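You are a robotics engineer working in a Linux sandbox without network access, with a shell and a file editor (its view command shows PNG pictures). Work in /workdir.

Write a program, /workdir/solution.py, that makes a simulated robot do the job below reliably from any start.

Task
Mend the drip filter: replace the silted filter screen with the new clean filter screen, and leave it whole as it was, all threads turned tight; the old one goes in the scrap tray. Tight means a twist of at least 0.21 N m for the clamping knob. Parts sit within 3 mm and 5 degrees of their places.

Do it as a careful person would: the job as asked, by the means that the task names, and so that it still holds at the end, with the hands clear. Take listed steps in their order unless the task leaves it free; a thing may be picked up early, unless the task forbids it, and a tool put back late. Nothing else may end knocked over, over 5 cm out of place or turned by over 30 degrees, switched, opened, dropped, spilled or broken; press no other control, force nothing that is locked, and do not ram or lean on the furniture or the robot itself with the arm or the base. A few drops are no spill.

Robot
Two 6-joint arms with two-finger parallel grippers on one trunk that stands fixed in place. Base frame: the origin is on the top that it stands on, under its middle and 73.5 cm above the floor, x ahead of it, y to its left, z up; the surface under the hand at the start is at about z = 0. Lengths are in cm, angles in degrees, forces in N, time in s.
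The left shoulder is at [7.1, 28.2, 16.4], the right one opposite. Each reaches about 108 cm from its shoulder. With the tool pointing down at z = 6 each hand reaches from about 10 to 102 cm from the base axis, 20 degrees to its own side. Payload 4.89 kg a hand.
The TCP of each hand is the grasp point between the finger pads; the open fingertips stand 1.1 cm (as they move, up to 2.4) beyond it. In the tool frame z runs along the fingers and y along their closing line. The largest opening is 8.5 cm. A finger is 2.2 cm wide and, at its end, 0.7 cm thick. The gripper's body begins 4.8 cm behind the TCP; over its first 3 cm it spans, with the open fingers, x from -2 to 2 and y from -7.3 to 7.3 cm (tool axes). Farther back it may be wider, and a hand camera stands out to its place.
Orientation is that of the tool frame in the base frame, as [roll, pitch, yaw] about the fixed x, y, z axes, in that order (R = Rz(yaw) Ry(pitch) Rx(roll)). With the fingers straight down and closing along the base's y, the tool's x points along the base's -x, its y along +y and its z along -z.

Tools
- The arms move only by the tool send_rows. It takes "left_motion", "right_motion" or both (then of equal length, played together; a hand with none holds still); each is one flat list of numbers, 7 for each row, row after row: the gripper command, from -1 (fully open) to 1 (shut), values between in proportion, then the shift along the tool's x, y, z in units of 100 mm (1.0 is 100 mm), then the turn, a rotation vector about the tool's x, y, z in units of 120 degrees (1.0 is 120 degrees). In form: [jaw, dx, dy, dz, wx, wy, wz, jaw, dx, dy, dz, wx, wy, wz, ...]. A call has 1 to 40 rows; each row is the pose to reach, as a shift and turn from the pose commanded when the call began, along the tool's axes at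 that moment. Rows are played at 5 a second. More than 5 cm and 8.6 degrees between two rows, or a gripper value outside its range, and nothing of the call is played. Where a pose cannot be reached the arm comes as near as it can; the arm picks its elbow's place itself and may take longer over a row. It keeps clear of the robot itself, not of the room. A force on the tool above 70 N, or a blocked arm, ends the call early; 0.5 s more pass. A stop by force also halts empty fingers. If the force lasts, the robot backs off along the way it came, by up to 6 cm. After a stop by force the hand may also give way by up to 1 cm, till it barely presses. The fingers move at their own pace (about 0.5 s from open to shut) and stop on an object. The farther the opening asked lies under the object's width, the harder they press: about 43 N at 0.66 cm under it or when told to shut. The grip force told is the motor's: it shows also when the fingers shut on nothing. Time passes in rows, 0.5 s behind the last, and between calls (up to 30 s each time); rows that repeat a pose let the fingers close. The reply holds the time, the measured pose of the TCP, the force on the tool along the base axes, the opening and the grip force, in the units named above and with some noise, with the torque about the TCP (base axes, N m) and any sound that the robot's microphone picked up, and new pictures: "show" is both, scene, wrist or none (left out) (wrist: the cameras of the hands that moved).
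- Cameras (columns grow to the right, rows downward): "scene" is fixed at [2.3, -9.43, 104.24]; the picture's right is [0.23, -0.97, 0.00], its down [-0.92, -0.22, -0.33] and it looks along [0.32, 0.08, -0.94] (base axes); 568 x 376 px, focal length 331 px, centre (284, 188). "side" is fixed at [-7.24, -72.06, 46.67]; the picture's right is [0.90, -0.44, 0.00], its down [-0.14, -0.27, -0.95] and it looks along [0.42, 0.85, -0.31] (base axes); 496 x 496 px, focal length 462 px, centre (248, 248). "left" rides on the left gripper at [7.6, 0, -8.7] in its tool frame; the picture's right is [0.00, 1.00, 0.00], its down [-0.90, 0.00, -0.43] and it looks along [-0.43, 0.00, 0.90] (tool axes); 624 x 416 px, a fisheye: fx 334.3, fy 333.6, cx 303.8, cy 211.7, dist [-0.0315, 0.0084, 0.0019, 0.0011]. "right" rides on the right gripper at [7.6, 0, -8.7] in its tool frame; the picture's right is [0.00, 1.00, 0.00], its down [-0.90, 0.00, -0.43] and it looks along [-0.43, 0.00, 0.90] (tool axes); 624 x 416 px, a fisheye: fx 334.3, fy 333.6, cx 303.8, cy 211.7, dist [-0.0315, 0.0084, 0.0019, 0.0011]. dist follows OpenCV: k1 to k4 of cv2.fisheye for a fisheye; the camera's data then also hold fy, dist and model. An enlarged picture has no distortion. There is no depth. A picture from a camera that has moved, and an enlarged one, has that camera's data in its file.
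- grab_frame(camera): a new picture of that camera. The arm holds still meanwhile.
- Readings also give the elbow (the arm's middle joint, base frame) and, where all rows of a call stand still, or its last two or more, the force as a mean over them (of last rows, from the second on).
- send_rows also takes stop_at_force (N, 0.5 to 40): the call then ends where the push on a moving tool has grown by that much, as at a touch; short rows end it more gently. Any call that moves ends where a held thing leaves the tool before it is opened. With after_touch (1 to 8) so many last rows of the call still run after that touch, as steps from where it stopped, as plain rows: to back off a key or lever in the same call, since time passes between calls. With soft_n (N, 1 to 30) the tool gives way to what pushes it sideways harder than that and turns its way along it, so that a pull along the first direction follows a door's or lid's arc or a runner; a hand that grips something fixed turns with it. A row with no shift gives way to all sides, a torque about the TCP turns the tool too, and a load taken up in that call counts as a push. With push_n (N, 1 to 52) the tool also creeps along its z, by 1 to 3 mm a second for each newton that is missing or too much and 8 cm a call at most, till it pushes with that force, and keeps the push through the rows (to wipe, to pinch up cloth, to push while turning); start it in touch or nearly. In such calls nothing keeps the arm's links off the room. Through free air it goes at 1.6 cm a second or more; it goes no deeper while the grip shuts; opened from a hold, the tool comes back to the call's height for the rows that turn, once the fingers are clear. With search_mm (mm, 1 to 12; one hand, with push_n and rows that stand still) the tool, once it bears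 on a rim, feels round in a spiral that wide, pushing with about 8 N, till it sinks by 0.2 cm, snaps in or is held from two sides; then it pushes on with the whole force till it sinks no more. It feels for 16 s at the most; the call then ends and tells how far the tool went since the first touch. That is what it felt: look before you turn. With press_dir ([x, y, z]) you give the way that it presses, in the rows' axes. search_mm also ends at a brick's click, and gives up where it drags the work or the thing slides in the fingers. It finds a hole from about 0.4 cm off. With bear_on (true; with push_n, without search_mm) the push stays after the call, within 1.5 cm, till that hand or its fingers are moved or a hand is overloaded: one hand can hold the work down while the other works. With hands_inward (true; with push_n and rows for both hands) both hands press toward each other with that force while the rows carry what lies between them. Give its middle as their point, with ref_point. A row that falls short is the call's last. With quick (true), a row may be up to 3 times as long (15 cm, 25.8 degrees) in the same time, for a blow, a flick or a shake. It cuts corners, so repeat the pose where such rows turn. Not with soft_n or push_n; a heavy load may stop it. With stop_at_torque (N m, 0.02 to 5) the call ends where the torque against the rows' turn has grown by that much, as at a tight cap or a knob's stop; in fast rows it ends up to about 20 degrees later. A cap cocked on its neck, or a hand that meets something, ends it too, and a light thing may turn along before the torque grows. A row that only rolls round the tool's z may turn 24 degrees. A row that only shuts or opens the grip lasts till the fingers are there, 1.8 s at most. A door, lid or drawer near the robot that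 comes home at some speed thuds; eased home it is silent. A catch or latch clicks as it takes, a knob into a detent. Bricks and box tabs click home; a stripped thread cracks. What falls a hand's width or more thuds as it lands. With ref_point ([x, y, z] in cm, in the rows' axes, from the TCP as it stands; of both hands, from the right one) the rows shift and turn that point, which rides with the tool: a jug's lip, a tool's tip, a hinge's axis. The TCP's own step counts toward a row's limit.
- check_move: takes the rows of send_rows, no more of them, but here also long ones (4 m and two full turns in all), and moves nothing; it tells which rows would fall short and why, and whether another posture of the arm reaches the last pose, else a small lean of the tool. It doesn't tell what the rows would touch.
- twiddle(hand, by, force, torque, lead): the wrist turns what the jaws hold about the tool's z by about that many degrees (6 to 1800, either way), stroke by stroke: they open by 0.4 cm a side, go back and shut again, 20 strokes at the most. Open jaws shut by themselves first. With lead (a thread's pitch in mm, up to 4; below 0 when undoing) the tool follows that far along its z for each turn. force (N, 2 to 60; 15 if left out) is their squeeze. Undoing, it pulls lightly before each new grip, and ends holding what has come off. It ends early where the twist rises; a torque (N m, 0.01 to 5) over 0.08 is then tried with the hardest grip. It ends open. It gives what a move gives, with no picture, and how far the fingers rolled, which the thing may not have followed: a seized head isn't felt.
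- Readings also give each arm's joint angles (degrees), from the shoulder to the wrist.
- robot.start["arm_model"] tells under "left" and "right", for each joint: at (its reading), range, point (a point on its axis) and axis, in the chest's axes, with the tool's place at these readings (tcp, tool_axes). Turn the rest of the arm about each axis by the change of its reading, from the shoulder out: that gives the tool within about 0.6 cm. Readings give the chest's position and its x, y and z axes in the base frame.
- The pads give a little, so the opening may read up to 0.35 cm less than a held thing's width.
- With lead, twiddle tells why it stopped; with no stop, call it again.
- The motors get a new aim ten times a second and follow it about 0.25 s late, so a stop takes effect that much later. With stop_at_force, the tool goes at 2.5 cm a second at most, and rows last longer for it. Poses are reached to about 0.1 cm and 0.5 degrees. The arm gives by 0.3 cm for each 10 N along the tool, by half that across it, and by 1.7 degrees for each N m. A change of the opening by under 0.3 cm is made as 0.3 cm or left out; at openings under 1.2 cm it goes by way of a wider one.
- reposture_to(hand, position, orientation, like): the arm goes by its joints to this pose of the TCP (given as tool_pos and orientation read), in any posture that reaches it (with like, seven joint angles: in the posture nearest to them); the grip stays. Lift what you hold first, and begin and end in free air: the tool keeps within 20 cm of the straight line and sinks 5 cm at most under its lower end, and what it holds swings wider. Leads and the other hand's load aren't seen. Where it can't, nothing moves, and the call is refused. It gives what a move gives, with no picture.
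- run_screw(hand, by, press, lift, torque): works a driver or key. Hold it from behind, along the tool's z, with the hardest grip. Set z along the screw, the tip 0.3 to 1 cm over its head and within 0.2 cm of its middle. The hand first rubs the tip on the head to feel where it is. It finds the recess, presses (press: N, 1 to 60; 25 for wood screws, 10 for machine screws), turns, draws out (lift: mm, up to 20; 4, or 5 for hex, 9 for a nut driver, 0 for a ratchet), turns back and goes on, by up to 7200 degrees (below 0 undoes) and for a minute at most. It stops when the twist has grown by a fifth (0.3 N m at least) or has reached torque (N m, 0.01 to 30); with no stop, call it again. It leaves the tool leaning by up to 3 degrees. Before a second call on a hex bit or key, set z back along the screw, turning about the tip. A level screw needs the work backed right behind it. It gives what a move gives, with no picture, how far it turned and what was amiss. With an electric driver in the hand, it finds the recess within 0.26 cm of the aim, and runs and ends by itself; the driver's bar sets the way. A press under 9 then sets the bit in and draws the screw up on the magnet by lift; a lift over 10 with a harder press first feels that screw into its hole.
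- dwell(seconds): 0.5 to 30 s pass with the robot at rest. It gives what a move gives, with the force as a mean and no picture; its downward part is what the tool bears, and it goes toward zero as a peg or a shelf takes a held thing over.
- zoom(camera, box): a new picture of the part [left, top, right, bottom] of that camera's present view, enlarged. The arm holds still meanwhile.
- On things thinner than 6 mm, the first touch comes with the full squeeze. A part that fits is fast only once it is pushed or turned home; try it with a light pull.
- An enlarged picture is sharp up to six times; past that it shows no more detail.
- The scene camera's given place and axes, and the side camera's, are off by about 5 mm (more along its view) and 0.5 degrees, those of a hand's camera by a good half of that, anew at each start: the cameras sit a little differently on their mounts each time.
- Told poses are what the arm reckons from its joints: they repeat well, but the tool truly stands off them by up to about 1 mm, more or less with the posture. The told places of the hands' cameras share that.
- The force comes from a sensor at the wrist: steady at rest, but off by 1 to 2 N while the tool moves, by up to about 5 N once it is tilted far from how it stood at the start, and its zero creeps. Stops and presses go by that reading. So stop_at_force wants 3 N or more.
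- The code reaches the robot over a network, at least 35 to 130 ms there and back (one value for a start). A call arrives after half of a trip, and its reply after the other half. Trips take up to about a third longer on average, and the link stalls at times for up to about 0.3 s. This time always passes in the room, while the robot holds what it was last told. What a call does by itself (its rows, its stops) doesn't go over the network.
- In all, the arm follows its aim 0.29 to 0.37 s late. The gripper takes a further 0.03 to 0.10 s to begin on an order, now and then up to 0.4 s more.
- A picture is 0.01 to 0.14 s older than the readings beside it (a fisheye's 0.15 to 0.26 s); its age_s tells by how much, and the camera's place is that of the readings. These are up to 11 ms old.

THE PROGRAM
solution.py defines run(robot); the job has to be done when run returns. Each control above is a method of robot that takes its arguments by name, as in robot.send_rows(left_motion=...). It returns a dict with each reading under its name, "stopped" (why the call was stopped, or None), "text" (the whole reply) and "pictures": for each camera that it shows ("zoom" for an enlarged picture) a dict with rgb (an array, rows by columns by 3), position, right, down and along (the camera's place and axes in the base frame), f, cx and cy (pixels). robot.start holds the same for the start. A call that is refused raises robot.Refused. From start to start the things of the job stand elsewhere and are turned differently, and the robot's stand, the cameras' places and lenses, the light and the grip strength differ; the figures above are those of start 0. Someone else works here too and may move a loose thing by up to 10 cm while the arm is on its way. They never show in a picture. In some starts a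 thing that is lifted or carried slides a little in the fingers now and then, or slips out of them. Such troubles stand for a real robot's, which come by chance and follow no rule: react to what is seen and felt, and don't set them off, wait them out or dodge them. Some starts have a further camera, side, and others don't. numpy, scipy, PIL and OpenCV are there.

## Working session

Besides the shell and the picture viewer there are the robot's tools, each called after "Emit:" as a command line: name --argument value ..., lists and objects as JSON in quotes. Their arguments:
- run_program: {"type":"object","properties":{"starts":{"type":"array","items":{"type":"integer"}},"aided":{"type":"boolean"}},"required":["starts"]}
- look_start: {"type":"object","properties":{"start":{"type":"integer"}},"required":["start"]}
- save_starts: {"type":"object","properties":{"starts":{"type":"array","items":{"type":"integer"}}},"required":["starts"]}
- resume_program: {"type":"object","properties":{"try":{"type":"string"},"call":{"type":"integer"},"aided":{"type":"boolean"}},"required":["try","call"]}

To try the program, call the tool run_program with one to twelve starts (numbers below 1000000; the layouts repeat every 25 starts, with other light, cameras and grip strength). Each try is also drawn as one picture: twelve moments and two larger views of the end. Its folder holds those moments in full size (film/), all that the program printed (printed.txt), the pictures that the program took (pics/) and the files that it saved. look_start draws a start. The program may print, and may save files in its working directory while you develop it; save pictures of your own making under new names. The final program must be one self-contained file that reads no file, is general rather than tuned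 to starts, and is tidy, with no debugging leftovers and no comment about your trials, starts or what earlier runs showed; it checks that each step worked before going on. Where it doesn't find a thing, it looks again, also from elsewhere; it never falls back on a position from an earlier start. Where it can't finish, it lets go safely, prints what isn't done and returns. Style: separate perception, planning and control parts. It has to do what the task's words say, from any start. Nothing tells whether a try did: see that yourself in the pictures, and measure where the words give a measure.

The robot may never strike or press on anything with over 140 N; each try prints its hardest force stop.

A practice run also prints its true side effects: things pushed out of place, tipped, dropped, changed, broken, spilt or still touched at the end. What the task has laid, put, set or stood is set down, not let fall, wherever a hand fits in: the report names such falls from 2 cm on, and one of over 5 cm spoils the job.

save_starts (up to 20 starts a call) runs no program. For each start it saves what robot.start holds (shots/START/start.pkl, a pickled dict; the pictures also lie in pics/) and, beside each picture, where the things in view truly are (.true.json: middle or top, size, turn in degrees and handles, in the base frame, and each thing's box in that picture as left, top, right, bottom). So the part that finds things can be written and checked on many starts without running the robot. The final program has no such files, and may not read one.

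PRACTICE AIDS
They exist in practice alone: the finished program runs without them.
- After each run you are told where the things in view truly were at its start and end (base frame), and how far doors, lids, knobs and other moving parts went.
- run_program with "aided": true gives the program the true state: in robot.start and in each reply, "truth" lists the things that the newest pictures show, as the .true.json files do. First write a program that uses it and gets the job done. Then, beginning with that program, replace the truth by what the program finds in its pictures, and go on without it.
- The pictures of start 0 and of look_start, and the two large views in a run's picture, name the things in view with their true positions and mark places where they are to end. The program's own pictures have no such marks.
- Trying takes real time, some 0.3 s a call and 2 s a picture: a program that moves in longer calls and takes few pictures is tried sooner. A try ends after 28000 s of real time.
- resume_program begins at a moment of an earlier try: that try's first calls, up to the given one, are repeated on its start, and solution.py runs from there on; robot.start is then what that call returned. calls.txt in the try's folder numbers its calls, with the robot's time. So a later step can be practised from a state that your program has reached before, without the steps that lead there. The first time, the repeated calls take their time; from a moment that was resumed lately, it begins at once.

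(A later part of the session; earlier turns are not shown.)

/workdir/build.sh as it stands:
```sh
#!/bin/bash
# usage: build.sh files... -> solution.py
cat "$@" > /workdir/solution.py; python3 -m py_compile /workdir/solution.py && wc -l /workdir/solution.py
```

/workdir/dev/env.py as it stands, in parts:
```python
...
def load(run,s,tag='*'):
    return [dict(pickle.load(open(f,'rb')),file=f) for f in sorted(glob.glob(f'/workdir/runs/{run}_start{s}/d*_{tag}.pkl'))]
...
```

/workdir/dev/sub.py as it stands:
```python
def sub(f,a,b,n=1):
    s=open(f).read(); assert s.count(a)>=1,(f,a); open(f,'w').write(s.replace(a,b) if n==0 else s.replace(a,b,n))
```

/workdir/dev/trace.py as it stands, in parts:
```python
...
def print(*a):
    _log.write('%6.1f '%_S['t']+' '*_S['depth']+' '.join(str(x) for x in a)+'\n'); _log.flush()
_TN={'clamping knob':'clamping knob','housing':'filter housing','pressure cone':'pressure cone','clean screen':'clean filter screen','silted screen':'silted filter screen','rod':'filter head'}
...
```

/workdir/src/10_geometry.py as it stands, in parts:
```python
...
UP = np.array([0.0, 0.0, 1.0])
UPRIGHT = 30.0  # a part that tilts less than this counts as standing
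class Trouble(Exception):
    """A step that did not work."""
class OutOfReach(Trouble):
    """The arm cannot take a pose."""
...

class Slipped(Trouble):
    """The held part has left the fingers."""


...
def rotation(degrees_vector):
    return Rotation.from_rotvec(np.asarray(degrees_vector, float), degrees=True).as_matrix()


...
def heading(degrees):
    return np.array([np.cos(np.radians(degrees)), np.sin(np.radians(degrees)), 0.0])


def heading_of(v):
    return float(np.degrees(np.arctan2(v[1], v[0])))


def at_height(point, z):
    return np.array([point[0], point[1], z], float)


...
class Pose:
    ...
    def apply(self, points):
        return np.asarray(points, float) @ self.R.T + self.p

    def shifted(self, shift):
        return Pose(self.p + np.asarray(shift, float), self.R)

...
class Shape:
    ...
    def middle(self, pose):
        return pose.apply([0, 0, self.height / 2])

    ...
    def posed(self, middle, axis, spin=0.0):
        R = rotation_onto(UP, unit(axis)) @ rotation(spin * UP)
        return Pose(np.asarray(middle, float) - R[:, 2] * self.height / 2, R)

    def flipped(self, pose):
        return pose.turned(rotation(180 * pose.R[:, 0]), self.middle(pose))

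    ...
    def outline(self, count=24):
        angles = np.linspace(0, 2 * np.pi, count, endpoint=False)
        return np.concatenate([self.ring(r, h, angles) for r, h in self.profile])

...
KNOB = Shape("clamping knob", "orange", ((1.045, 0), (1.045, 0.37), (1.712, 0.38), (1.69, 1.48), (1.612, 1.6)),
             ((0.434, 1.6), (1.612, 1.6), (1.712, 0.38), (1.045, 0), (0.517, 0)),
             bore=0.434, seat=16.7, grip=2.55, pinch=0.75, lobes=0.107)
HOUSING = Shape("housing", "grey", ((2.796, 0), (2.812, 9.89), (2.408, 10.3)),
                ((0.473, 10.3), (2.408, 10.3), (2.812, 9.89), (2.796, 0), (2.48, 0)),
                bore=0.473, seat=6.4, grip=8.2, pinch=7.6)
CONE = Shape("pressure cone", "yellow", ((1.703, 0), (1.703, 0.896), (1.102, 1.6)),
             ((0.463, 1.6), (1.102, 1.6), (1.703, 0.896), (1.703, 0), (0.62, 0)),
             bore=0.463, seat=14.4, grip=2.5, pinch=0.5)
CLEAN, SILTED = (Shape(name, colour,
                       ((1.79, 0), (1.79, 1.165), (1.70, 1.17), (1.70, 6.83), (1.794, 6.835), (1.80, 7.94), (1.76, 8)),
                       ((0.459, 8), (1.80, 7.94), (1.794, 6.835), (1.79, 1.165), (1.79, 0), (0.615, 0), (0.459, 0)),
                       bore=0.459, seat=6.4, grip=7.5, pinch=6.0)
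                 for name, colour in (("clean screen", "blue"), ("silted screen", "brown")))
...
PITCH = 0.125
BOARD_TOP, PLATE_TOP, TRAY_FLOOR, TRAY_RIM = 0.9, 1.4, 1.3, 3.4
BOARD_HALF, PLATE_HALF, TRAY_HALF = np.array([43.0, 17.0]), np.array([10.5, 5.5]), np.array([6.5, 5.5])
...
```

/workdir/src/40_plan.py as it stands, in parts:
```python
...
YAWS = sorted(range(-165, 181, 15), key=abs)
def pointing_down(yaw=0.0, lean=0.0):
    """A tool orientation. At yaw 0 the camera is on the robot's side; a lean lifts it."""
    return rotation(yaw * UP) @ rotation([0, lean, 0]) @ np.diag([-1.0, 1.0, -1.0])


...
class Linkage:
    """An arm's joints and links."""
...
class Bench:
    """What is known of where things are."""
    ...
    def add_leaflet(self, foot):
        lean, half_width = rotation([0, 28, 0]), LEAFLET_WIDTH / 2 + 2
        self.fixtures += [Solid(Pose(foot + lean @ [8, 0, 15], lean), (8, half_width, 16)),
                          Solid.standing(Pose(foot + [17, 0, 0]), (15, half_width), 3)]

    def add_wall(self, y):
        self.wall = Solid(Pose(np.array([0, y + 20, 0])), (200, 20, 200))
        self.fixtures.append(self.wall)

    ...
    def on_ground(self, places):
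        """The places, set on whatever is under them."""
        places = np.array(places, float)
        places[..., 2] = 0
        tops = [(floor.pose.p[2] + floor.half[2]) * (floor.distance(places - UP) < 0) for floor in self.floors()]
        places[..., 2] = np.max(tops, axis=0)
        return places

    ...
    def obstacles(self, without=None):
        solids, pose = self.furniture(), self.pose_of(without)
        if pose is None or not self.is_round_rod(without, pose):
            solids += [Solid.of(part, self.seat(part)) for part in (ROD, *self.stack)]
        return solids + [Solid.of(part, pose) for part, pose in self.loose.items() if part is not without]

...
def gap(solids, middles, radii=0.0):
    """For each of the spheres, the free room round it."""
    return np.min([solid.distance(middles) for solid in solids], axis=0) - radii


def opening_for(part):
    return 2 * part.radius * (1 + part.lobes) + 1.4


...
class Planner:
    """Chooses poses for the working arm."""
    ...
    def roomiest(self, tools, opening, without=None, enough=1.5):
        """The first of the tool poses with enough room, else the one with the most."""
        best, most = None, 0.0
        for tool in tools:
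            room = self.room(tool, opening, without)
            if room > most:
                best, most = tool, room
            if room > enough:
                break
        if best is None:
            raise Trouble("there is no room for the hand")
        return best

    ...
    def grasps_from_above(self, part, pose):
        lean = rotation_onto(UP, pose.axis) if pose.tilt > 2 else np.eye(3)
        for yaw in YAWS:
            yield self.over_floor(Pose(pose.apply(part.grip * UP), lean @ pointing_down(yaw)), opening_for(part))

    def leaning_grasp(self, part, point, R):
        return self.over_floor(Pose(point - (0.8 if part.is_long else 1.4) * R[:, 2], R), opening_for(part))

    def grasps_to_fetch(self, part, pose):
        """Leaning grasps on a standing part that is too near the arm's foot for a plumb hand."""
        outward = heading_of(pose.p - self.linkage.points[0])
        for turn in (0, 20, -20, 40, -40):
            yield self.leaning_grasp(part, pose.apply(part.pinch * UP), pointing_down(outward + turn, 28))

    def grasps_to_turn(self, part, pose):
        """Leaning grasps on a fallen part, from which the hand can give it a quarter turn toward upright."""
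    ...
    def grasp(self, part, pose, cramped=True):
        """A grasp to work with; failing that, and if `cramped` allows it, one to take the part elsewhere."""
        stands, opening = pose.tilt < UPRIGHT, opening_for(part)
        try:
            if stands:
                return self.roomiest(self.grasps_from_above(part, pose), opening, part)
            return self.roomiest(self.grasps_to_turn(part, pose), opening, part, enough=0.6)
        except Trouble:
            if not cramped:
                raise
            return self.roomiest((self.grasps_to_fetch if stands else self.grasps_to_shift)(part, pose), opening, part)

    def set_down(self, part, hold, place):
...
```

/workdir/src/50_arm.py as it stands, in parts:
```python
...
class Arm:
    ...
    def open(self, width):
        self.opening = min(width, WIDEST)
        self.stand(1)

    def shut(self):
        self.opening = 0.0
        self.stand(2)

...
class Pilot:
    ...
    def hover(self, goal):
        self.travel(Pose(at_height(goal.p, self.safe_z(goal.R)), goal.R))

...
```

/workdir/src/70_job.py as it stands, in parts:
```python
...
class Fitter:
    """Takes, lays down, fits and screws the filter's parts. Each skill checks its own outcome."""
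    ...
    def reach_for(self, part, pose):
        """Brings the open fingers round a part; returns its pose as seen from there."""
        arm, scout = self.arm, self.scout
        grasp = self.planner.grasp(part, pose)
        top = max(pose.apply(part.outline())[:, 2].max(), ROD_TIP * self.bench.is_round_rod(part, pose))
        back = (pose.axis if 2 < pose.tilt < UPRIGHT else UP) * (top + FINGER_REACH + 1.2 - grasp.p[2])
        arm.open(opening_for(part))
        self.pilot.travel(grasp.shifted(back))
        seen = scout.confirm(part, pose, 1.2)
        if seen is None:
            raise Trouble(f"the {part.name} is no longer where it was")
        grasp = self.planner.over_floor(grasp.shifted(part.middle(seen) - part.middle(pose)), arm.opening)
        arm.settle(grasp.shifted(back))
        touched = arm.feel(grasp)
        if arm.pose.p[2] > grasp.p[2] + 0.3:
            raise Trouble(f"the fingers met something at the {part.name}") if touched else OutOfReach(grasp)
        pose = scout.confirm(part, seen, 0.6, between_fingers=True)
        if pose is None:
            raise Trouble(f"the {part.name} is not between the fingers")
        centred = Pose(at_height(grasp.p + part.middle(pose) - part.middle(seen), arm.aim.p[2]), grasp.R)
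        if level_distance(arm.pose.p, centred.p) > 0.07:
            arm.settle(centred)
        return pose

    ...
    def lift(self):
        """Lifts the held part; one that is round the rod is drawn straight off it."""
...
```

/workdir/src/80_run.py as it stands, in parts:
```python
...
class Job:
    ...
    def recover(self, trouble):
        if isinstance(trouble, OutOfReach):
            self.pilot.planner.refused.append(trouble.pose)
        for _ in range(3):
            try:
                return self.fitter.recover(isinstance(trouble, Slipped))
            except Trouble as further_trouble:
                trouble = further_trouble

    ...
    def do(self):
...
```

```bash
cd /workdir; cat dev/env.py; sed -n 95,226p src/30_things.py; grep -n UPRIGHT src/10_geometry.py src/20_vision.py
```

```text
import sys,glob,pickle,os,time
sys.path.insert(0,'/workdir')
from mont import mont
for _f in sorted(glob.glob('/workdir/src/*.py')):
    exec(compile(open(_f).read(),_f,'exec'))
def load(run,s,tag='*'):
    return [dict(pickle.load(open(f,'rb')),file=f) for f in sorted(glob.glob(f'/workdir/runs/{run}_start{s}/d*_{tag}.pkl'))]
def starts(run): return sorted(int(d.split('start')[-1]) for d in glob.glob(f'/workdir/runs/{run}_start*'))
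def truth(e,name):
    for t in e.get('truth') or []:
        if t['name']==name: return t
def bgr(rgb): return cv2.cvtColor(np.ascontiguousarray(rgb),cv2.COLOR_RGB2BGR)
def draw(view,items,im=None):
    im=bgr(view.rgb) if im is None else im
    for sh,po in items:
        for u,v in seen_edges(view,sh,po)[1]: cv2.circle(im,(int(u*4),int(v*4)),4,(0,255,0),-1,cv2.LINE_AA,2)
    return im
np.set_printoptions(precision=2,suppress=True,linewidth=170)


def fit_near(view, shape, pose, reach, rise=0.0, tilt=0.0, others=()):
    """The shape within `reach` of a pose, on the level; `rise` and `tilt` are its other play."""
    step = max(0.06, min(4.0 / view.scale_at(shape.middle(pose)), 0.3), reach / 20)
    shifts = shift_grid([1, 0, 0], [0, 1, 0], reach, step)
    freedom = (0.5, 0.5, rise, tilt, tilt, 10 * bool(shape.lobes))
    return best_fit(view, shape, spun(shape, pose), shifts, freedom, others)


def fit_held(view, shape, tool, expected):
    """A part in the fingers, which may have slid along the pads or swung between them."""
    shifts = shift_grid(tool.R[:, 0], tool.R[:, 2], 1.6, 0.1)
    shifts = np.concatenate([shifts + side * tool.R[:, 1] for side in (-0.1, 0, 0.1)])
    freedom = (0.3, 0.3, 0.3, 4, 4, 10 * bool(shape.lobes))
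    holds, fits = [expected], [refine([view], shape, expected, freedom, reaches=(6, 4, 3))]
    if shape.is_long and angle_between(expected.axis, -tool.axis) < UPRIGHT:
        hanging = expected.shifted(2.2 * tool.axis)
        holds += [hanging.turned(rotation(rock * tool.R[:, 0]), shape.top(hanging)) for rock in (0, -7, 7, -14, 14)]
    for hold in holds:
        guesses = [guess.turned(rotation(swing * tool.R[:, 1]), tool.p)
                   for guess in spun(shape, hold) for swing in (0, -5, 5, -11, 11, -18, 18)]
        fits.append(best_fit(view, shape, guesses, shifts, freedom, tries=4))
        if fits[-1].score > 0.62:
            break

    def merit(fit):
        moved = max(np.linalg.norm(fit.pose.p - expected.p), np.linalg.norm(shape.top(fit.pose) - shape.top(expected)))
        return fit.score - 0.06 * min(moved, 1.5)

    return max(fits, key=merit)


def all_axes():
    """Directions all round, closest together where they are level."""
    return [UP, -UP] + [np.cos(np.radians(tilt)) * UP + np.sin(np.radians(tilt)) * heading(yaw)
                        for tilt, step in ((15, 60), (40, 30), (68, 20), (90, 10), (112, 20), (140, 30), (165, 60))
                        for yaw in range(0, 360, step)]


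def fit_anyhow(views, shape, middle, reach, others=()):
    """The shape in any posture near a point, from several views."""
    size = np.hypot(shape.height, 2 * shape.radius)
    coarse = [view.shrunk(min(1.0, 90 / size / view.scale_at(middle))) for view in views]
    first, step = coarse[0], 2.0 / coarse[0].scale_at(middle)

    def slid(views, pose, shifts):
        merits = sum(agreement(view, shape, pose, shifts, others, 2.0) + 0.4 * colour_share(view, shape, pose, shifts)
                     for view in views)
        return merits.max(), pose.shifted(shifts[merits.argmax()])

    across = shift_grid(*rotation_onto(UP, unit(middle - first.pose.p))[:, :2].T, reach, step)
    guesses = [shape.posed(middle, axis, spin) for axis in all_axes() for spin in spins(shape, 20)]
    poses = best_of([slid([first], guess, across) for guess in guesses], 40)
    depths = np.arange(-4, 4, step)[:, None]
    poses = best_of([slid(coarse, pose, depths * unit(shape.middle(pose) - first.pose.p)) for pose in poses], 10)
    freedom = (1, 1, 1, 20, 20, 15 * bool(shape.lobes))
    fits = [refine(coarse, shape, pose, freedom, others, (8, 6, 4, 3)) for pose in poses]
    poses = best_of([(fit.evidence, fit.pose) for fit in fits], 3)
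    poses += [shape.flipped(pose) for pose in poses[:2]]
    return max((refine(views, shape, pose, freedom, others, (14, 10, 6, 4, 3)) for pose in poses),
               key=lambda fit: fit.evidence if fit.count else -np.inf)


def solve_mount(sightings, first_guess):
    """The camera's error on its mount, and the knob's top, from (view, pixel) sightings of it."""
    def unpack(x):
        return Pose(x[:3], rotation(x[3:6])), at_height(x[6:], KNOB.seat + KNOB.height)

    def misfit(x):
        mount, top = unpack(x)
        gaps = [(view.project(top, view.told @ mount) - pixel) / view.scale_at(top) for view, pixel in sightings]
        return np.concatenate([np.ravel(gaps) / 0.012, x[:3] / 0.3, x[3:6] / 0.35])

    result = least_squares(misfit, np.concatenate([np.zeros(6), first_guess[:2]]))
    return *unpack(result.x), 0.012 * float(np.sqrt(np.mean(result.fun[:-6] ** 2)))


def sightings(view, shape, places, lying=False):
    """The likeliest poses of the part resting at any of the places, as far as a wide picture tells."""
    angles = np.linspace(0, 2 * np.pi, 6, endpoint=False)
    ends = np.concatenate([shape.ring(0.6 * shape.radius, h, angles) for h in (0.6, shape.height - 0.3)])
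    body = np.concatenate([shape.ring(0.6 * shape.radius, share * shape.height, angles) for share in (0.35, 0.65)])
    postures = [(Pose(np.zeros(3)), [0], shape.ring(shape.radius + 1.2, shape.height, angles))]
    if lying:
        around = frame_of((shape.height / 2 + 1.2, shape.radius + 1.2), shape.radius)
        postures.append((shape.posed(shape.radius * UP, heading(0)), np.arange(0, 180, 12), around))
    found = []
    for posture, yaws, around in postures:
        inside = posture.apply(np.concatenate([ends, body]))
        plan = ((shape.colour, 1.0, posture.apply(ends)), (shape.colour, -0.7, around),
                *((name, -0.5, inside) for name in ("wood", "green", "red")))
        scores, turns = match_plan(view, plan, places, yaws)
        for i in peaks(places, scores, 16, 2.5, 0.0):
            pose = Pose(places[i], rotation(turns[i] * UP)) @ posture
            fit = fit_near(view, shape, pose, 1.6, tilt=6.0 * (pose.tilt > UPRIGHT))
            found.append((fit.pose, fit.score * (0.3 + colour_share(view, shape, fit.pose)[0]), scores[i]))
    if not found:
        return []
    poses, likeness, contrast = zip(*found)
    merits = np.where(np.greater(likeness, 0.22), np.add(likeness, 0.5 * np.array(contrast)), 0)
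    return [poses[i] for i in peaks(np.array([shape.middle(pose) for pose in poses]), merits, 2, 2.0, 0.0)]


class Eye:
    """A hand's camera, with what has been learnt of its mount and its colours."""

    def __init__(self, robot, arm):
        self.robot, self.arm = robot, arm
        self.lens = View(robot.start["pictures"][arm.side])
        self.in_tool = arm.pose.inverse() @ self.lens.told
        self.mount, self.gain = None, 1.0

    def _view(self, reply, name):
        """The reply's picture, with the camera's place reckoned from the tool's reading."""
        picture = reply["pictures"][name]
        place = self.arm.pose.p - camera_pose(picture).R @ self.in_tool.inverse().p
        return View({**picture, "position": place}, self.mount, self.gain)

    def wide(self):
        return self._view(self.robot.grab_frame(camera=self.arm.side), self.arm.side)

    def close_up(self, points, margin):
        """An enlarged picture of the points, with a margin in cm round them."""
        camera = self.arm.pose @ self.in_tool
        pixels = self.lens.project(points, camera)
        margin *= self.lens.focal[0] / np.linalg.norm(points - camera.p, axis=1).min()
        half = int(np.clip(np.ptp(pixels, axis=0).max() / 2 + margin, 52, self.lens.size.min() / 2))
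        u, v = np.clip((pixels.min(axis=0) + pixels.max(axis=0)) / 2, half, self.lens.size - half).astype(int).tolist()
        return self._view(self.robot.zoom(camera=self.arm.side, box=[u - half, v - half, u + half, v + half]), "zoom")


src/10_geometry.py:21:UPRIGHT = 30.0  # a part that tilts less than this counts as standing
```

```bash
cd /workdir; python3 - <<'EOF'
exec(open('dev/sub.py').read())
f='src/10_geometry.py'
sub(f,'= 0.9, 1.4, 1.3, 3.4','= 0.9, 2.1, 1.3, 3.4')
sub(f,'''class Slipped(Trouble):''','''class NoRoom(Trouble):
    """None of the poses that would serve leaves room for the hand."""


class Slipped(Trouble):''')
f='src/40_plan.py'
sub(f,'''raise Trouble("there is no room for the hand")''','''raise NoRoom("there is no room for the hand")''')
sub(f,'''        """Leaning grasps on a standing part that is too near the arm's foot for a plumb hand."""
        outward = heading_of(pose.p - self.linkage.points[0])
        for turn in (0, 20, -20, 40, -40):
            yield self.leaning_grasp(part, pose.apply(part.pinch * UP), pointing_down(outward + turn, 28))
''','''        """Leaning grasps on a standing part that is too near something for a plumb hand."""
        for lean, yaw in itertools.product((28, -28), YAWS):
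            yield self.leaning_grasp(part, pose.apply(part.pinch * UP), pointing_down(yaw, lean))
''')
sub(f,'''        stands, opening = pose.tilt < UPRIGHT, opening_for(part)
        try:
            if stands:
                return self.roomiest(self.grasps_from_above(part, pose), opening, part)
            return self.roomiest(self.grasps_to_turn(part, pose), opening, part, enough=0.6)
        except Trouble:
            if not cramped:
                raise
            return self.roomiest((self.grasps_to_fetch if stands else self.grasps_to_shift)(part, pose), opening, part)
''','''        def best(grasps, enough=1.5):
            deep = (tool for tool in grasps(part, pose) if not stands or tool.p[2] < pose.p[2] + part.grip + 0.5)
            return self.roomiest(deep, opening_for(part), part, enough)

        stands = pose.tilt < UPRIGHT
        try:
            return best(self.grasps_from_above) if stands else best(self.grasps_to_turn, enough=0.6)
        except NoRoom:
            if not cramped:
                raise
            return best(self.grasps_to_fetch if stands else self.grasps_to_shift)
''')
f='src/70_job.py'
sub(f,'''            raise Trouble(f"the fingers met something at the {part.name}") if touched else OutOfReach(grasp)
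''','''            raise OutOfReach(grasp, "the fingers met something" if touched else None)
''')
f='src/80_run.py'
sub(f,'''            self.pilot.planner.refused.append(trouble.pose)
''','''            self.pilot.planner.refused.append(trouble.pose)
        if isinstance(trouble, NoRoom):
            self.pilot.planner.refused.clear()
''')
EOF
cat > dev/cover.py <<'EOF'
exec(open('dev/env.py').read())
import pickle
class FakeArm:
    def __init__(s,st): s.linkage=Linkage(st,'left'); s.joints=np.array(st['left_joint angles'])
def setup(n,head,hy,tray,ty,board,by):
    st=pickle.load(open(f'shots/{n}/start.pkl','rb'))
    b=Bench(); b.head=Pose(at_height(head,0),rotation(hy*UP)); b.tray=Pose(at_height(tray,0),rotation(ty*UP)); b.board=Pose(at_height(board,0),rotation(by*UP))
    b.add_wall(66); b.add_leaflet(np.array([54.7,-6.8,0]))
    return b,Planner(b,FakeArm(st))
def rest(b,part,xy,posture,hd):
    if posture=='up': po=Pose(at_height(xy,0))
    elif posture=='down': po=part.flipped(Pose(at_height(xy,0)))
    else: po=part.posed(at_height(xy,part.radius*(1+0.5*part.lobes)),heading(hd))
    pts=po.apply(part.outline())
    g=b.on_ground(pts)[:,2]
    if np.ptp(g)>0: return None
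    po=po.shifted(g[0]*UP)
    if gap([s for s in b.obstacles(part)],po.apply(part.outline())).min()<0: return None
    return po
def kind(P,part,po):
    try: P.grasp(part,po,False); return '.'
    except Trouble: pass
    try: P.grasp(part,po); return 'f'
    except Trouble: return 'X'
def row(a):
    part,stack,posture,hd,x=a
    part={p.name:p for p in (KNOB,CONE,HOUSING,CLEAN)}[part]
    b,P=setup(23,(36.9,21.0),-43,(41.9,-16.1),-89,(34.3,14.8),-89)
    b.stack=[CLEAN,CONE,HOUSING][:stack]
    out=''
    for y in np.arange(36,5.9,-1.0):
        po=rest(b,part,(x,y),posture,hd)
        out+=' ' if po is None else kind(P,part,po)
    return out
if __name__=='__main__':
    from multiprocessing import Pool
    cases=eval(sys.argv[1]); xs=np.arange(50,23,-1.5)
    with Pool(os.cpu_count()) as p:
        R=[p.map(row,[(*c,x) for x in xs]) for c in cases]
    print(' | '.join(str(c)[:31].ljust(31) for c in cases))
    for i in range(len(xs)): print(' | '.join(r[i] for r in R))
EOF
nproc; time OMP_NUM_THREADS=1 python3 dev/cover.py "[('clamping knob',3,'up',0),('clamping knob',3,'down',0),('clamping knob',3,'side',0),('clamping knob',3,'side',100),('pressure cone',1,'up',0)]"
```

```text
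2
('clamping knob', 3, 'up', 0)   | ('clamping knob', 3, 'down', 0) | ('clamping knob', 3, 'side', 0) | ('clamping knob', 3, 'side', 10 | ('pressure cone', 1, 'up', 0)  
                                |                                 | ...............ffffffffffffffff |                                 |                                
................     .......... | ................     X......... | ................f    ffffffffff | ................     XXXff..... | ................     ..........
...............        ........ | ...............        ........ | ...............        ffXfffff | ...............         Xff.... | ...............        ........
.............           ....... | .............           ....... | ..............    X      XX.... | ..............           f..... | ..............    .     .......
............              ..... | ............              ..... | .............    X        XX... | ............              fffff | ............              .....
...........                 ... | ...........                 ... | ...........                ff.. | ...........                ffff | ...........                ....
.........                   ... | .........                   ... | ..........                  f.. | .........                  ffff | .........              X    ...
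........                    ... | ........              X     ... | ........                    ... | ........                    fff | ........              X     ...
......                     .... | ......                     .... | .......                   f.... | .......                    ffff | .......                   .....
.....                    ...... | .....                    ...... | ......                   ...... | .....                    ffffff | .....                    ......
....                    ....... | ....                    ....... | ....                    f...... | ....                    fffffff | ....                    .......
...    f              ......... | ...    .              ......... | ...    X              Xff...... | ...    X              ffffffff. | ...    .X             .........
...                  .......... | ...                  .......... | ...                  ffff...... | ....                 ffffff.... | ...                  ..........
ff..                ........... | ....                ........... | ...XX         X    fffff....... | ...ff               ffff....... | ff..               ............
fffffX            ............. | ......            ............. | ...XX        X    fffff........ | .XXXff            XXffffff..... | fffffX      X     .............
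fffffXXX         .............. | .....XXX         .............. | ..XXXX           fffff......... | XXXXXXX          ffffffffff.... | fffffXXX         ..............
fffffXXXf      ................ | .....XXXX      ................ | ..XXXXXXf      fffffff......... | XXXXXXXX X     ffffffffffffff.. | ffffffXff      ................
fffffffffff   ................. | ...........   ................. | ...XXXX.XXXffffffffff.......... | XXXXXXXXXXf   ffffffffffffffff. | fffffffffff   .................
real	0m31.451s
user	0m41.715s
sys	0m0.195s
```

```bash
cd /workdir; python3 - <<'EOF'
exec(open('dev/sub.py').read())
sub('dev/cover.py','''    if np.ptp(g)>0: return None
    po=po.shifted(g[0]*UP)
''','''    c=b.on_ground(part.middle(po))[2]
    if g.max()>c: return None
    po=po.shifted(c*UP)
''')
sub('dev/cover.py','''po.apply(part.outline())).min()<0''','''po.apply(part.outline())).min()<-0.6''')
EOF
time OMP_NUM_THREADS=1 python3 dev/cover.py "[('clamping knob',3,'up',0),('clamping knob',3,'down',0),('pressure cone',1,'up',0),('pressure cone',1,'down',0),('housing',2,'up',0)]";  OMP_NUM_THREADS=1 python3 dev/cover.py "[('housing',2,'side',-43),('housing',2,'side',137),('housing',2,'side',47),('clean screen',0,'side',-43),('clean screen',0,'side',137)]"
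```

```text
('clamping knob', 3, 'up', 0)   | ('clamping knob', 3, 'down', 0) | ('pressure cone', 1, 'up', 0)   | ('pressure cone', 1, 'down', 0) | ('housing', 2, 'up', 0)        
.................. ............ | .................. ............ | ............................... | ............................... | ................     ..........
................     .......... | ................     X......... | ................     .......... | ................     X......... | ...............        ........
...............  ...   ........ | ...............  ...   ........ | ...............  ...   ........ | ...............  ...   ........ | ..............   ...    .......
.............   ...f    ....... | .............   ....    ....... | ..............  ...fX   ....... | ..............  ....    ....... | ............    ......    .....
............   ffX        ..... | ............   ..XX       ..... | ............   ..XX       ..... | ............   ..XX       ..... | ...........    .   ....    ....
...........  ffX        .   ... | ...........  ..X        .   ... | ...........  ffX       X.  .... | ...........  ..X        .  .... | .........    .       ....    ..
.........   fX         X..  ... | .........   .X         X..  ... | .........   fX        XX..  ... | .........   .X         X..  ... | ........              ....   ..
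........  ff          X..   ... | ........  ..          X..   ... | ........  ff          X..   ... | ........  ..          X..   ... | .......   .            ..    ..
......   fX           f.   .... | ......   ..           ..   .... | .......  ff          f..  ..... | .......  ..          ...  ..... | .....    .            ..    ...
.....   ff          Xff  ...... | .....   ..          X..  ...... | .....   .f          Xf.  ...... | .....   ..          X..  ...... | ....    .            ..   .....
....  ..f           f   ....... | ....  ...           .   ....... | ....  ...           f   ....... | ....  ...           .   ....... | ..    ..                 ......
...  ..fX         ff  ......... | ...  ...X         ..  ......... | ...  ...XX        ff  ......... | ...  ...X         ..  ......... | ..   ...                .......
...  ..         Xf   .......... | ...  ..X        X.   .......... | ...  ..X        Xf   .......... | ...  ..         X.   .......... | ..   ....             .........
ff..          Xff   ........... | ....          X..   ........... | ff..        X f..  ............ | ....          ...  ............ | ...    ....     .    ..........
fffffX      X...  ............. | ......     XX...  ............. | fffffX     XX...  ............. | ......      X...  ............. | ....     .......   ............
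fffffXXX  ....   .............. | .....XXX  X...   .............. | fffffXXX  X...   .............. | .....XXX  X...   .............. | ffff..    ....    .............
fffffXXXf   .  ................ | .....XXXX   .  ................ | ffffffXff   .  ................ | ......XXX   .  ................ | fffffff.    .    ..............
fffffffffff   ................. | ...........   ................. | fffffffffff   ................. | ...........   ................. | fffffffff      ................
('housing', 2, 'side', -43)     | ('housing', 2, 'side', 137)     | ('housing', 2, 'side', 47)      | ('clean screen', 0, 'side', -43 | ('clean screen', 0, 'side', 137
................         ffffff | ................         ...... | .............        .......... | ..................     ........ | ..................     ff...ff.
...............           ..... | .............ff           ..... | ............           ........ | ................         ...... | ................         ff....
..............   Xff        ... | ...........fff   Xff        f.. | ..........         .    ffffff. | ...............  .Xf      ..... | ............fff  XXf      fff..
............    XX   f       .. | ..........ff    XX           f. | .........         ....    fffff | ..............  XXXX        ... | ...........fff  XXXX        fff
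...........                     | fffffffffff                     | ........          ...ff     fff | ............   XX     f      .. | ffffffffffff   XX     f      ff
.........    X                  | fffffffff    X                  | ......          ..ffXffff    .. | ...........  XX                 | fffffffffXX  XX                
.......f    X            f      | ffffffff    XX           f      | .....           ffXXffff        | .........   X           Xf   .. | fffffffff   X           Xf   ..
....fff   XX            X    .. | fffffff   XX            X    .. | ...            XXXXXff          | .....fff  XXX          XX   ... | ffffffff  XXX          XX   ...
....f                       ... | fffff    XX                 ... | ..           .XXXXX             | ....fff  X            XX  ..... | fffffff  X            XX   ....
...f                      ..... | ffff                      ff... | .           XXXXXX            . | ....f   X            XX  ...... | fffff   X            XX  ff....
..    X            XX    ...... | ff    X             X    ff.... |          .ffXXXX            ... | ....  XXX          XX   ....... | ffff  XXX          XX   fff....
.    f            XX    ....... | f    fX           XX    ff..... |        ...fXXXX            .... | ..   XX           XX  ......... | ff   XXX          XX  ffff.....
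     f           X    ......... |      f           X    fffff.... | .    .....XXff           fff... | .    fX          X   .......... | f    fX          X   Xfffff....
                     .......... |        f             fffffff... | ..     .ffffff          ffff... | .               X   ........... | f               X   ffffffff...
f                  f........... | f                  ffffffffff.. | ....     ffff          fffff... | fXf          XXX  f............ | fXf          XXX  fffffffffff..
.f          XX    ff........... | ff           X    ffffffffffff. | ......    ff         fffffff... | .XfX       XXX   ff............ | XXfX       XXX   ffffffffffff..
....        X    ff............ | XXfX        X    fffffffffffff. | .....XXX            fffffff.... | ....X       X  fff............. | XXXXX       X  fffffffffffffff.
......         ................ | XXXXXX         ffffffffffffffff | ......XXX         ............. | .....XXX      ................. | XXXXXXXX      ffffffffffffffff.
real	0m41.029s
user	1m0.960s
sys	0m0.146s
```

```bash
cd /workdir; cat > dev/x18.py <<'EOF'


# ---- dev: parts are let fall close to the filter
def DEV(j):
    import builtins
    a,P=j.arm,j.pilot
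    rng=np.random.default_rng(int(abs(a.pose.p[0]*100+j.spare_arm.pose.p[1]*1000))%100000+SEED)
    lifts=dict(n=0); chosen={int(rng.choice([0,0,2,2,1])),int(rng.choice([5,7,7,4,6]))}; print('DROPS at',chosen)
    seen=set(); lift=Fitter.lift
    def mylift(s):
        lift(s); part=P.load
        key=(part.name,SILTED not in j.bench.stack and part is not SILTED)
        if key in seen: return
        seen.add(key); lifts['n']+=1
        if lifts['n']-1 not in chosen: return
        d=rng.uniform(3,11); place=j.bench.head.p+d*heading(rng.uniform(0,360))
        try: P.hover(Pose(place,a.aim.R))
        except Trouble: return
        a.open(8); j.robot.dwell(seconds=2); a.shut()
        t=[t for t in j.robot._r.grab_frame(camera='scene').get('truth',[]) if t['name']==_TN[part.name]]
        print('FORCED DROP',part.name,'d %.1f'%d,t and (t[0]['centre'],t[0]['tilt']))
        raise Slipped('forced')
    Fitter.lift=mylift
    j.do()
    last=None
    for l in open('log.txt'):
        if any(w in l for w in('While','Not done','mended','FORCED')) and 'forced' not in l and l[8:]!=last: builtins.print(l.strip()[:130]); last=l[8:]
SEED=0
EOF
./build.sh src/*.py dev/trace.py dev/x18.py; awk 'length>125' src/*.py
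```

```text
1949 /workdir/solution.py
```

Emit:
run_program --starts '[23,11,12,13,14,15,16,18,19,21]' --aided true

```text
start 23: the program ran to its end; ended at 276 s after 158 calls; force stops 0; side effects: none; picture: runs/054_start23/film.png
truly, at the start (base frame, cm): filter head middle [36.9, 21.0, 9.4], turned -43.0 degrees; clean filter screen middle [28.1, 3.4, 4.9], turned -58.0 degrees; filter housing middle [36.9, 21.0, 11.6], turned -43.0 degrees; clamping knob middle [36.9, 21.0, 17.5], turned -43.0 degrees; filter scrap top [41.9, -16.1, 1.3], turned -89.0 degrees; basil seed tin lid middle [66.0, 59.2, 1.8], turned 95.0 degrees; basil seed tin middle [66.0, 59.2, 1.0], turned 95.0 degrees; drip filter leaflet middle [64.3, -6.8, 13.3], turned -90.0 degrees; filter parts board middle [34.3, 14.8, 0.5], turned -89.0 degrees; scrap tray middle [41.9, -16.1, 2.2], turned -89.0 degrees
truly, at the end (base frame, cm): filter head middle [36.9, 21.0, 9.4], turned -43.0 degrees; clean filter screen middle [28.1, 3.4, 4.9], turned -58.0 degrees; filter housing middle [36.9, 21.0, 11.6], turned -43.0 degrees; clamping knob middle [36.1, 15.1, 2.9], turned -56.0 degrees; filter scrap top [41.9, -16.1, 1.3], turned -89.0 degrees; filter parts board middle [34.3, 14.8, 0.5], turned -89.0 degrees
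155.7  FORCED DROP clamping knob d 6.0 ([36.1, 15.1, 2.9], 0)
237.2 While trying to take off the clamping knob: there is no room for the hand.
275.9 Not done: take off the clamping knob; take off the housing; take off the pressure cone; put the silted screen in the scrap t

start 11: the program ran to its end; ended at 753 s after 471 calls; force stops 0; side effects: none; picture: runs/054_start11/film.png
truly, at the start (base frame, cm): filter head middle [32.8, 14.3, 9.4], turned -102.0 degrees; clean filter screen middle [24.4, -22.4, 4.9], turned -159.0 degrees; filter housing middle [32.8, 14.3, 11.6], turned -102.0 degrees; clamping knob middle [32.8, 14.3, 17.5], turned -102.0 degrees; filter scrap top [29.4, -7.5, 1.3], turned 180.0 degrees; drip filter leaflet middle [64.3, -6.8, 13.3], turned -90.0 degrees; scrap tray middle [29.4, -7.5, 2.2], turned 180.0 degrees; filter parts board middle [36.3, 5.8, 0.5], turned -90.0 degrees
truly, at the end (base frame, cm): filter head middle [32.8, 14.3, 9.4], turned -102.0 degrees; clean filter screen middle [32.8, 14.3, 10.4], turned -159.0 degrees; filter housing middle [32.8, 14.3, 11.5], turned -102.0 degrees; clamping knob middle [32.8, 14.3, 17.5], turned -129.0 degrees; silted filter screen middle [29.3, -7.7, 5.3], turned -102.0 degrees; filter scrap top [29.4, -7.5, 1.3], turned 180.0 degrees
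148.6  FORCED DROP clamping knob d 9.0 ([43.7, 11.2, 1.7], 0)
414.9  FORCED DROP pressure cone d 7.7 ([40.4, 14.8, 1.7], 0)
753.0 The filter is mended.

start 12: the program ran to its end; ended at 752 s after 456 calls; force stops 0; side effects: none; picture: runs/054_start12/film.png
truly, at the start (base frame, cm): filter head middle [33.0, 11.6, 9.4], turned -76.0 degrees; clean filter screen middle [19.0, -7.0, 4.9], turned -29.0 degrees; filter housing middle [33.0, 11.6, 11.6], turned -76.0 degrees; clamping knob middle [33.0, 11.6, 17.5], turned -76.0 degrees; filter scrap top [37.4, -25.5, 1.3], turned -95.0 degrees; drip filter leaflet middle [64.3, -6.8, 13.3], turned -90.0 degrees; scrap tray middle [37.4, -25.5, 2.2], turned -95.0 degrees; basil seed tin lid middle [66.0, 59.2, 1.8], turned 95.0 degrees; basil seed tin middle [66.0, 59.2, 1.0], turned 95.0 degrees
truly, at the end (base frame, cm): filter head middle [33.0, 11.6, 9.4], turned -76.0 degrees; clean filter screen middle [33.1, 11.6, 10.4], turned -29.0 degrees; filter housing middle [33.1, 11.6, 11.5], turned -76.0 degrees; clamping knob middle [33.0, 11.6, 17.5], turned -10.0 degrees; silted filter screen middle [37.4, -25.6, 5.3], turned -76.0 degrees; filter scrap top [37.4, -25.5, 1.3], turned -95.0 degrees
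149.8  FORCED DROP clamping knob d 4.6 ([18.5, -13.2, 1.7], 0)
522.1  FORCED DROP clamping knob d 8.3 ([25.9, 4.4, 1.7], 0)
752.5 The filter is mended.

start 13: the program ran to its end; ended at 212 s after 134 calls; force stops 0; side effects: none; picture: runs/054_start13/film.png
truly, at the start (base frame, cm): filter head middle [38.4, 8.5, 9.4], turned -149.0 degrees; clean filter screen middle [21.1, -6.6, 4.9], turned 153.0 degrees; filter housing middle [38.4, 8.5, 11.6], turned -149.0 degrees; clamping knob middle [38.4, 8.5, 17.5], turned -149.0 degrees; filter scrap top [41.9, -27.4, 1.3], turned -91.0 degrees; drip filter leaflet middle [64.6, -9.3, 13.3], turned -89.0 degrees; scrap tray middle [41.9, -27.4, 2.2], turned -91.0 degrees; basil seed tin lid middle [66.0, 54.2, 1.8], turned 95.0 degrees; basil seed tin middle [66.0, 54.2, 1.0], turned 95.0 degrees
truly, at the end (base frame, cm): filter head middle [38.4, 8.5, 9.4], turned -149.0 degrees; clean filter screen middle [21.1, -6.6, 4.9], turned 153.0 degrees; filter housing middle [38.4, 8.5, 11.6], turned -149.0 degrees; clamping knob middle [37.3, 2.9, 2.9], turned -159.0 degrees; filter scrap top [41.9, -27.4, 1.3], turned -91.0 degrees
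146.8  FORCED DROP clamping knob d 5.7 ([37.3, 2.9, 2.9], 0)
174.7 While trying to take off the clamping knob: there is no room for the hand.
212.3 Not done: take off the clamping knob; take off the housing; take off the pressure cone; put the silted screen in the scrap t

start 14: the program ran to its end; ended at 618 s after 452 calls; force stops 0; side effects: none; picture: runs/054_start14/film.png
truly, at the start (base frame, cm): filter head middle [32.7, 17.8, 9.4], turned -128.0 degrees; clean filter screen middle [29.6, -10.5, 4.9], turned -13.0 degrees; filter housing middle [32.7, 17.8, 11.6], turned -128.0 degrees; clamping knob middle [32.7, 17.8, 17.5], turned -128.0 degrees; filter scrap top [18.9, -5.7, 1.3], turned -9.0 degrees; drip filter leaflet middle [61.5, 3.0, 13.3], turned -91.0 degrees; filter parts board middle [31.6, 14.4, 0.5], turned -90.0 degrees; scrap tray middle [18.9, -5.7, 2.2], turned -9.0 degrees
truly, at the end (base frame, cm): filter head middle [32.6, 17.8, 9.4], turned -128.0 degrees; clean filter screen middle [32.7, 17.8, 10.4], turned -13.0 degrees; pressure cone middle [32.7, 17.8, 15.2], turned -40.0 degrees; filter housing middle [17.4, 26.7, 3.7], turned 29.0 degrees; clamping knob middle [41.7, 4.5, 1.7], turned 134.0 degrees; silted filter screen middle [18.9, -5.8, 5.3], turned -130.0 degrees; filter scrap top [18.9, -5.7, 1.3], turned -9.0 degrees; filter parts board middle [31.6, 14.4, 0.5], turned -90.0 degrees; drip filter leaflet middle [61.5, 3.0, 13.3], turned -91.0 degrees
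227.0  FORCED DROP pressure cone d 3.5 ([36.6, 5.4, 1.7], 180)
303.6 While trying to take off the pressure cone: the part slipped out of the fingers.
551.2  FORCED DROP housing d 4.7 ([17.4, 26.7, 3.7], 90)
587.0 While trying to fit the housing: there is no room for the hand.
617.7 Not done: fit the housing; screw the clamping knob tight; see that the silted screen is still in the tray

start 15: the program ran to its end; ended at 662 s after 404 calls; force stops 0; side effects: none; picture: runs/054_start15/film.png
truly, at the start (base frame, cm): filter head middle [30.9, 22.2, 9.4], turned -97.0 degrees; clean filter screen middle [25.2, -8.7, 4.9], turned -47.0 degrees; filter housing middle [30.9, 22.2, 11.6], turned -97.0 degrees; clamping knob middle [30.9, 22.2, 17.5], turned -97.0 degrees; filter scrap top [37.5, -6.2, 1.3], turned 97.0 degrees; drip filter leaflet middle [63.7, -4.9, 13.3], turned -89.0 degrees; scrap tray middle [37.5, -6.2, 2.2], turned 97.0 degrees; basil seed tin lid middle [66.0, 59.2, 1.8], turned 95.0 degrees
truly, at the end (base frame, cm): filter head middle [30.9, 22.2, 9.4], turned -97.0 degrees; clean filter screen middle [31.0, 22.2, 10.4], turned -47.0 degrees; filter housing middle [31.0, 22.2, 11.5], turned -93.0 degrees; clamping knob middle [30.9, 22.2, 17.5], turned 162.0 degrees; silted filter screen middle [37.4, -6.2, 5.3], turned -90.0 degrees; filter scrap top [37.5, -6.2, 1.3], turned 97.0 degrees; filter parts board middle [34.0, 14.1, 0.5], turned -89.0 degrees
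439.2  FORCED DROP clamping knob d 3.1 ([46.3, 8.5, 1.7], 0)
662.4 The filter is mended.

start 16: the program ran to its end; ended at 836 s after 511 calls; force stops 0; side effects: none; picture: runs/054_start16/film.png
truly, at the start (base frame, cm): filter head middle [38.1, 7.8, 9.4], turned -103.0 degrees; clean filter screen middle [22.3, -0.9, 4.9], turned 12.0 degrees; filter housing middle [38.1, 7.8, 11.6], turned -103.0 degrees; clamping knob middle [38.1, 7.8, 17.5], turned -103.0 degrees; filter scrap top [33.1, -19.6, 1.3], turned 34.0 degrees; drip filter leaflet middle [64.3, -6.8, 13.3], turned -90.0 degrees; scrap tray middle [33.1, -19.6, 2.2], turned 34.0 degrees; basil seed tin lid middle [66.0, 59.2, 1.8], turned 95.0 degrees; basil seed tin middle [66.0, 59.2, 1.0], turned 95.0 degrees
truly, at the end (base frame, cm): filter head middle [38.1, 7.9, 9.4], turned -103.0 degrees; clean filter screen middle [38.1, 7.8, 10.4], turned 12.0 degrees; filter housing middle [38.1, 7.9, 11.5], turned 69.0 degrees; clamping knob middle [38.1, 7.9, 17.5], turned 176.0 degrees; silted filter screen middle [33.1, -19.6, 5.3], turned -103.0 degrees; filter scrap top [33.1, -19.6, 1.3], turned 34.0 degrees; filter parts board middle [36.2, 8.1, 0.5], turned -91.0 degrees
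253.3  FORCED DROP pressure cone d 6.4 ([35.1, 13.4, 2.9], 0)
465.5  FORCED DROP housing d 6.2 ([24.0, 19.1, 3.7], 90)
835.6 The filter is mended.

start 18: the program ran to its end; ended at 692 s after 436 calls; force stops 0; side effects: none; picture: runs/054_start18/film.png
truly, at the start (base frame, cm): filter head middle [36.8, 5.6, 9.4], turned -99.0 degrees; clean filter screen middle [24.1, -18.3, 4.9], turned 93.0 degrees; filter housing middle [36.8, 5.6, 11.6], turned -99.0 degrees; clamping knob middle [36.8, 5.6, 17.5], turned -99.0 degrees; filter scrap top [40.8, -24.5, 1.3], turned -92.0 degrees; scrap tray middle [40.8, -24.5, 2.2], turned -92.0 degrees; drip filter leaflet middle [64.3, -6.8, 13.3], turned -90.0 degrees
truly, at the end (base frame, cm): filter head middle [36.7, 5.6, 9.4], turned -99.0 degrees; clean filter screen middle [36.7, 5.5, 10.4], turned 91.0 degrees; filter housing middle [36.7, 5.6, 11.5], turned -99.0 degrees; clamping knob middle [36.7, 5.6, 17.5], turned 129.0 degrees; silted filter screen middle [40.4, -24.2, 5.3], turned -88.0 degrees; filter scrap top [40.8, -24.5, 1.3], turned -92.0 degrees; filter parts board middle [34.9, 6.8, 0.5], turned -92.0 degrees
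218.9  FORCED DROP pressure cone d 9.4 ([33.0, 14.1, 2.9], 0)
456.3  FORCED DROP clamping knob d 6.3 ([20.6, 12.6, 1.7], 0)
691.6 The filter is mended.

start 19: the program ran to its end; ended at 1046 s after 586 calls; force stops 0; side effects: none; picture: runs/054_start19/film.png
truly, at the start (base frame, cm): filter head middle [35.5, 12.0, 9.4], turned -149.0 degrees; clean filter screen middle [19.0, -12.8, 4.9], turned 65.0 degrees; filter housing middle [35.5, 12.0, 11.6], turned -149.0 degrees; clamping knob middle [35.5, 12.0, 17.5], turned -149.0 degrees; filter scrap top [39.1, -18.2, 1.3], turned -91.0 degrees; drip filter leaflet middle [63.9, -7.2, 13.3], turned -89.0 degrees; scrap tray middle [39.1, -18.2, 2.2], turned -91.0 degrees
truly, at the end (base frame, cm): filter head middle [35.6, 12.0, 9.4], turned -149.0 degrees; clean filter screen middle [35.6, 12.0, 10.4], turned 64.0 degrees; filter housing middle [35.6, 12.0, 11.5], turned -155.0 degrees; clamping knob middle [35.6, 12.0, 17.5], turned 8.0 degrees; silted filter screen middle [39.1, -18.3, 5.3], turned -148.0 degrees; filter scrap top [39.1, -18.2, 1.3], turned -91.0 degrees; filter parts board middle [32.9, 13.0, 0.5], turned -91.0 degrees
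150.6  FORCED DROP clamping knob d 7.0 ([32.3, 18.2, 2.0], 25)
209.9 While trying to take off the clamping knob: the fingers did not shut on the clamping knob.
309.0 While trying to take off the clamping knob: the hand cannot get to [29.5 17.4  4.3] that way: the fingers met something.
632.2  FORCED DROP clamping knob d 10.7 ([30.2, 2.7, 2.9], 0)
1046.0 The filter is mended.

start 21: the program ran to its end; ended at 249 s after 158 calls; force stops 0; side effects: none; picture: runs/054_start21/film.png
truly, at the start (base frame, cm): filter head middle [34.6, 20.0, 9.4], turned -53.0 degrees; clean filter screen middle [19.1, 3.5, 4.9], turned 115.0 degrees; filter housing middle [34.6, 20.0, 11.6], turned -53.0 degrees; clamping knob middle [34.6, 20.0, 17.5], turned -53.0 degrees; filter scrap top [40.1, -19.5, 1.3], turned -92.0 degrees; basil seed tin lid middle [66.0, 59.2, 1.8], turned 95.0 degrees; filter parts board middle [34.1, 11.7, 0.5], turned -92.0 degrees; drip filter leaflet middle [64.3, -6.8, 13.3], turned -90.0 degrees; basil seed tin middle [66.0, 59.2, 1.0], turned 95.0 degrees; scrap tray middle [40.1, -19.5, 2.2], turned -92.0 degrees
truly, at the end (base frame, cm): filter head middle [34.6, 20.0, 9.4], turned -53.0 degrees; clean filter screen middle [19.1, 3.5, 4.9], turned 115.0 degrees; filter housing middle [34.6, 19.9, 11.6], turned -53.0 degrees; clamping knob middle [23.9, 28.1, 1.7], turned -162.0 degrees; filter scrap top [40.1, -19.6, 1.3], turned -92.0 degrees; filter parts board middle [34.1, 11.7, 0.5], turned -92.0 degrees
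146.3  FORCED DROP clamping knob d 3.6 ([23.0, 27.4, 1.7], 180)
191.0 While trying to take off the clamping knob: the hand cannot get to [23.8 27.6  3.8] that way: the fingers met something.
213.7 While trying to take off the clamping knob: the fingers did not shut on the clamping knob.
224.9 While trying to take off the clamping knob: there is no room for the hand.
249.0 Not done: take off the clamping knob; take off the housing; take off the pressure cone; put the silted screen in the scrap t
```

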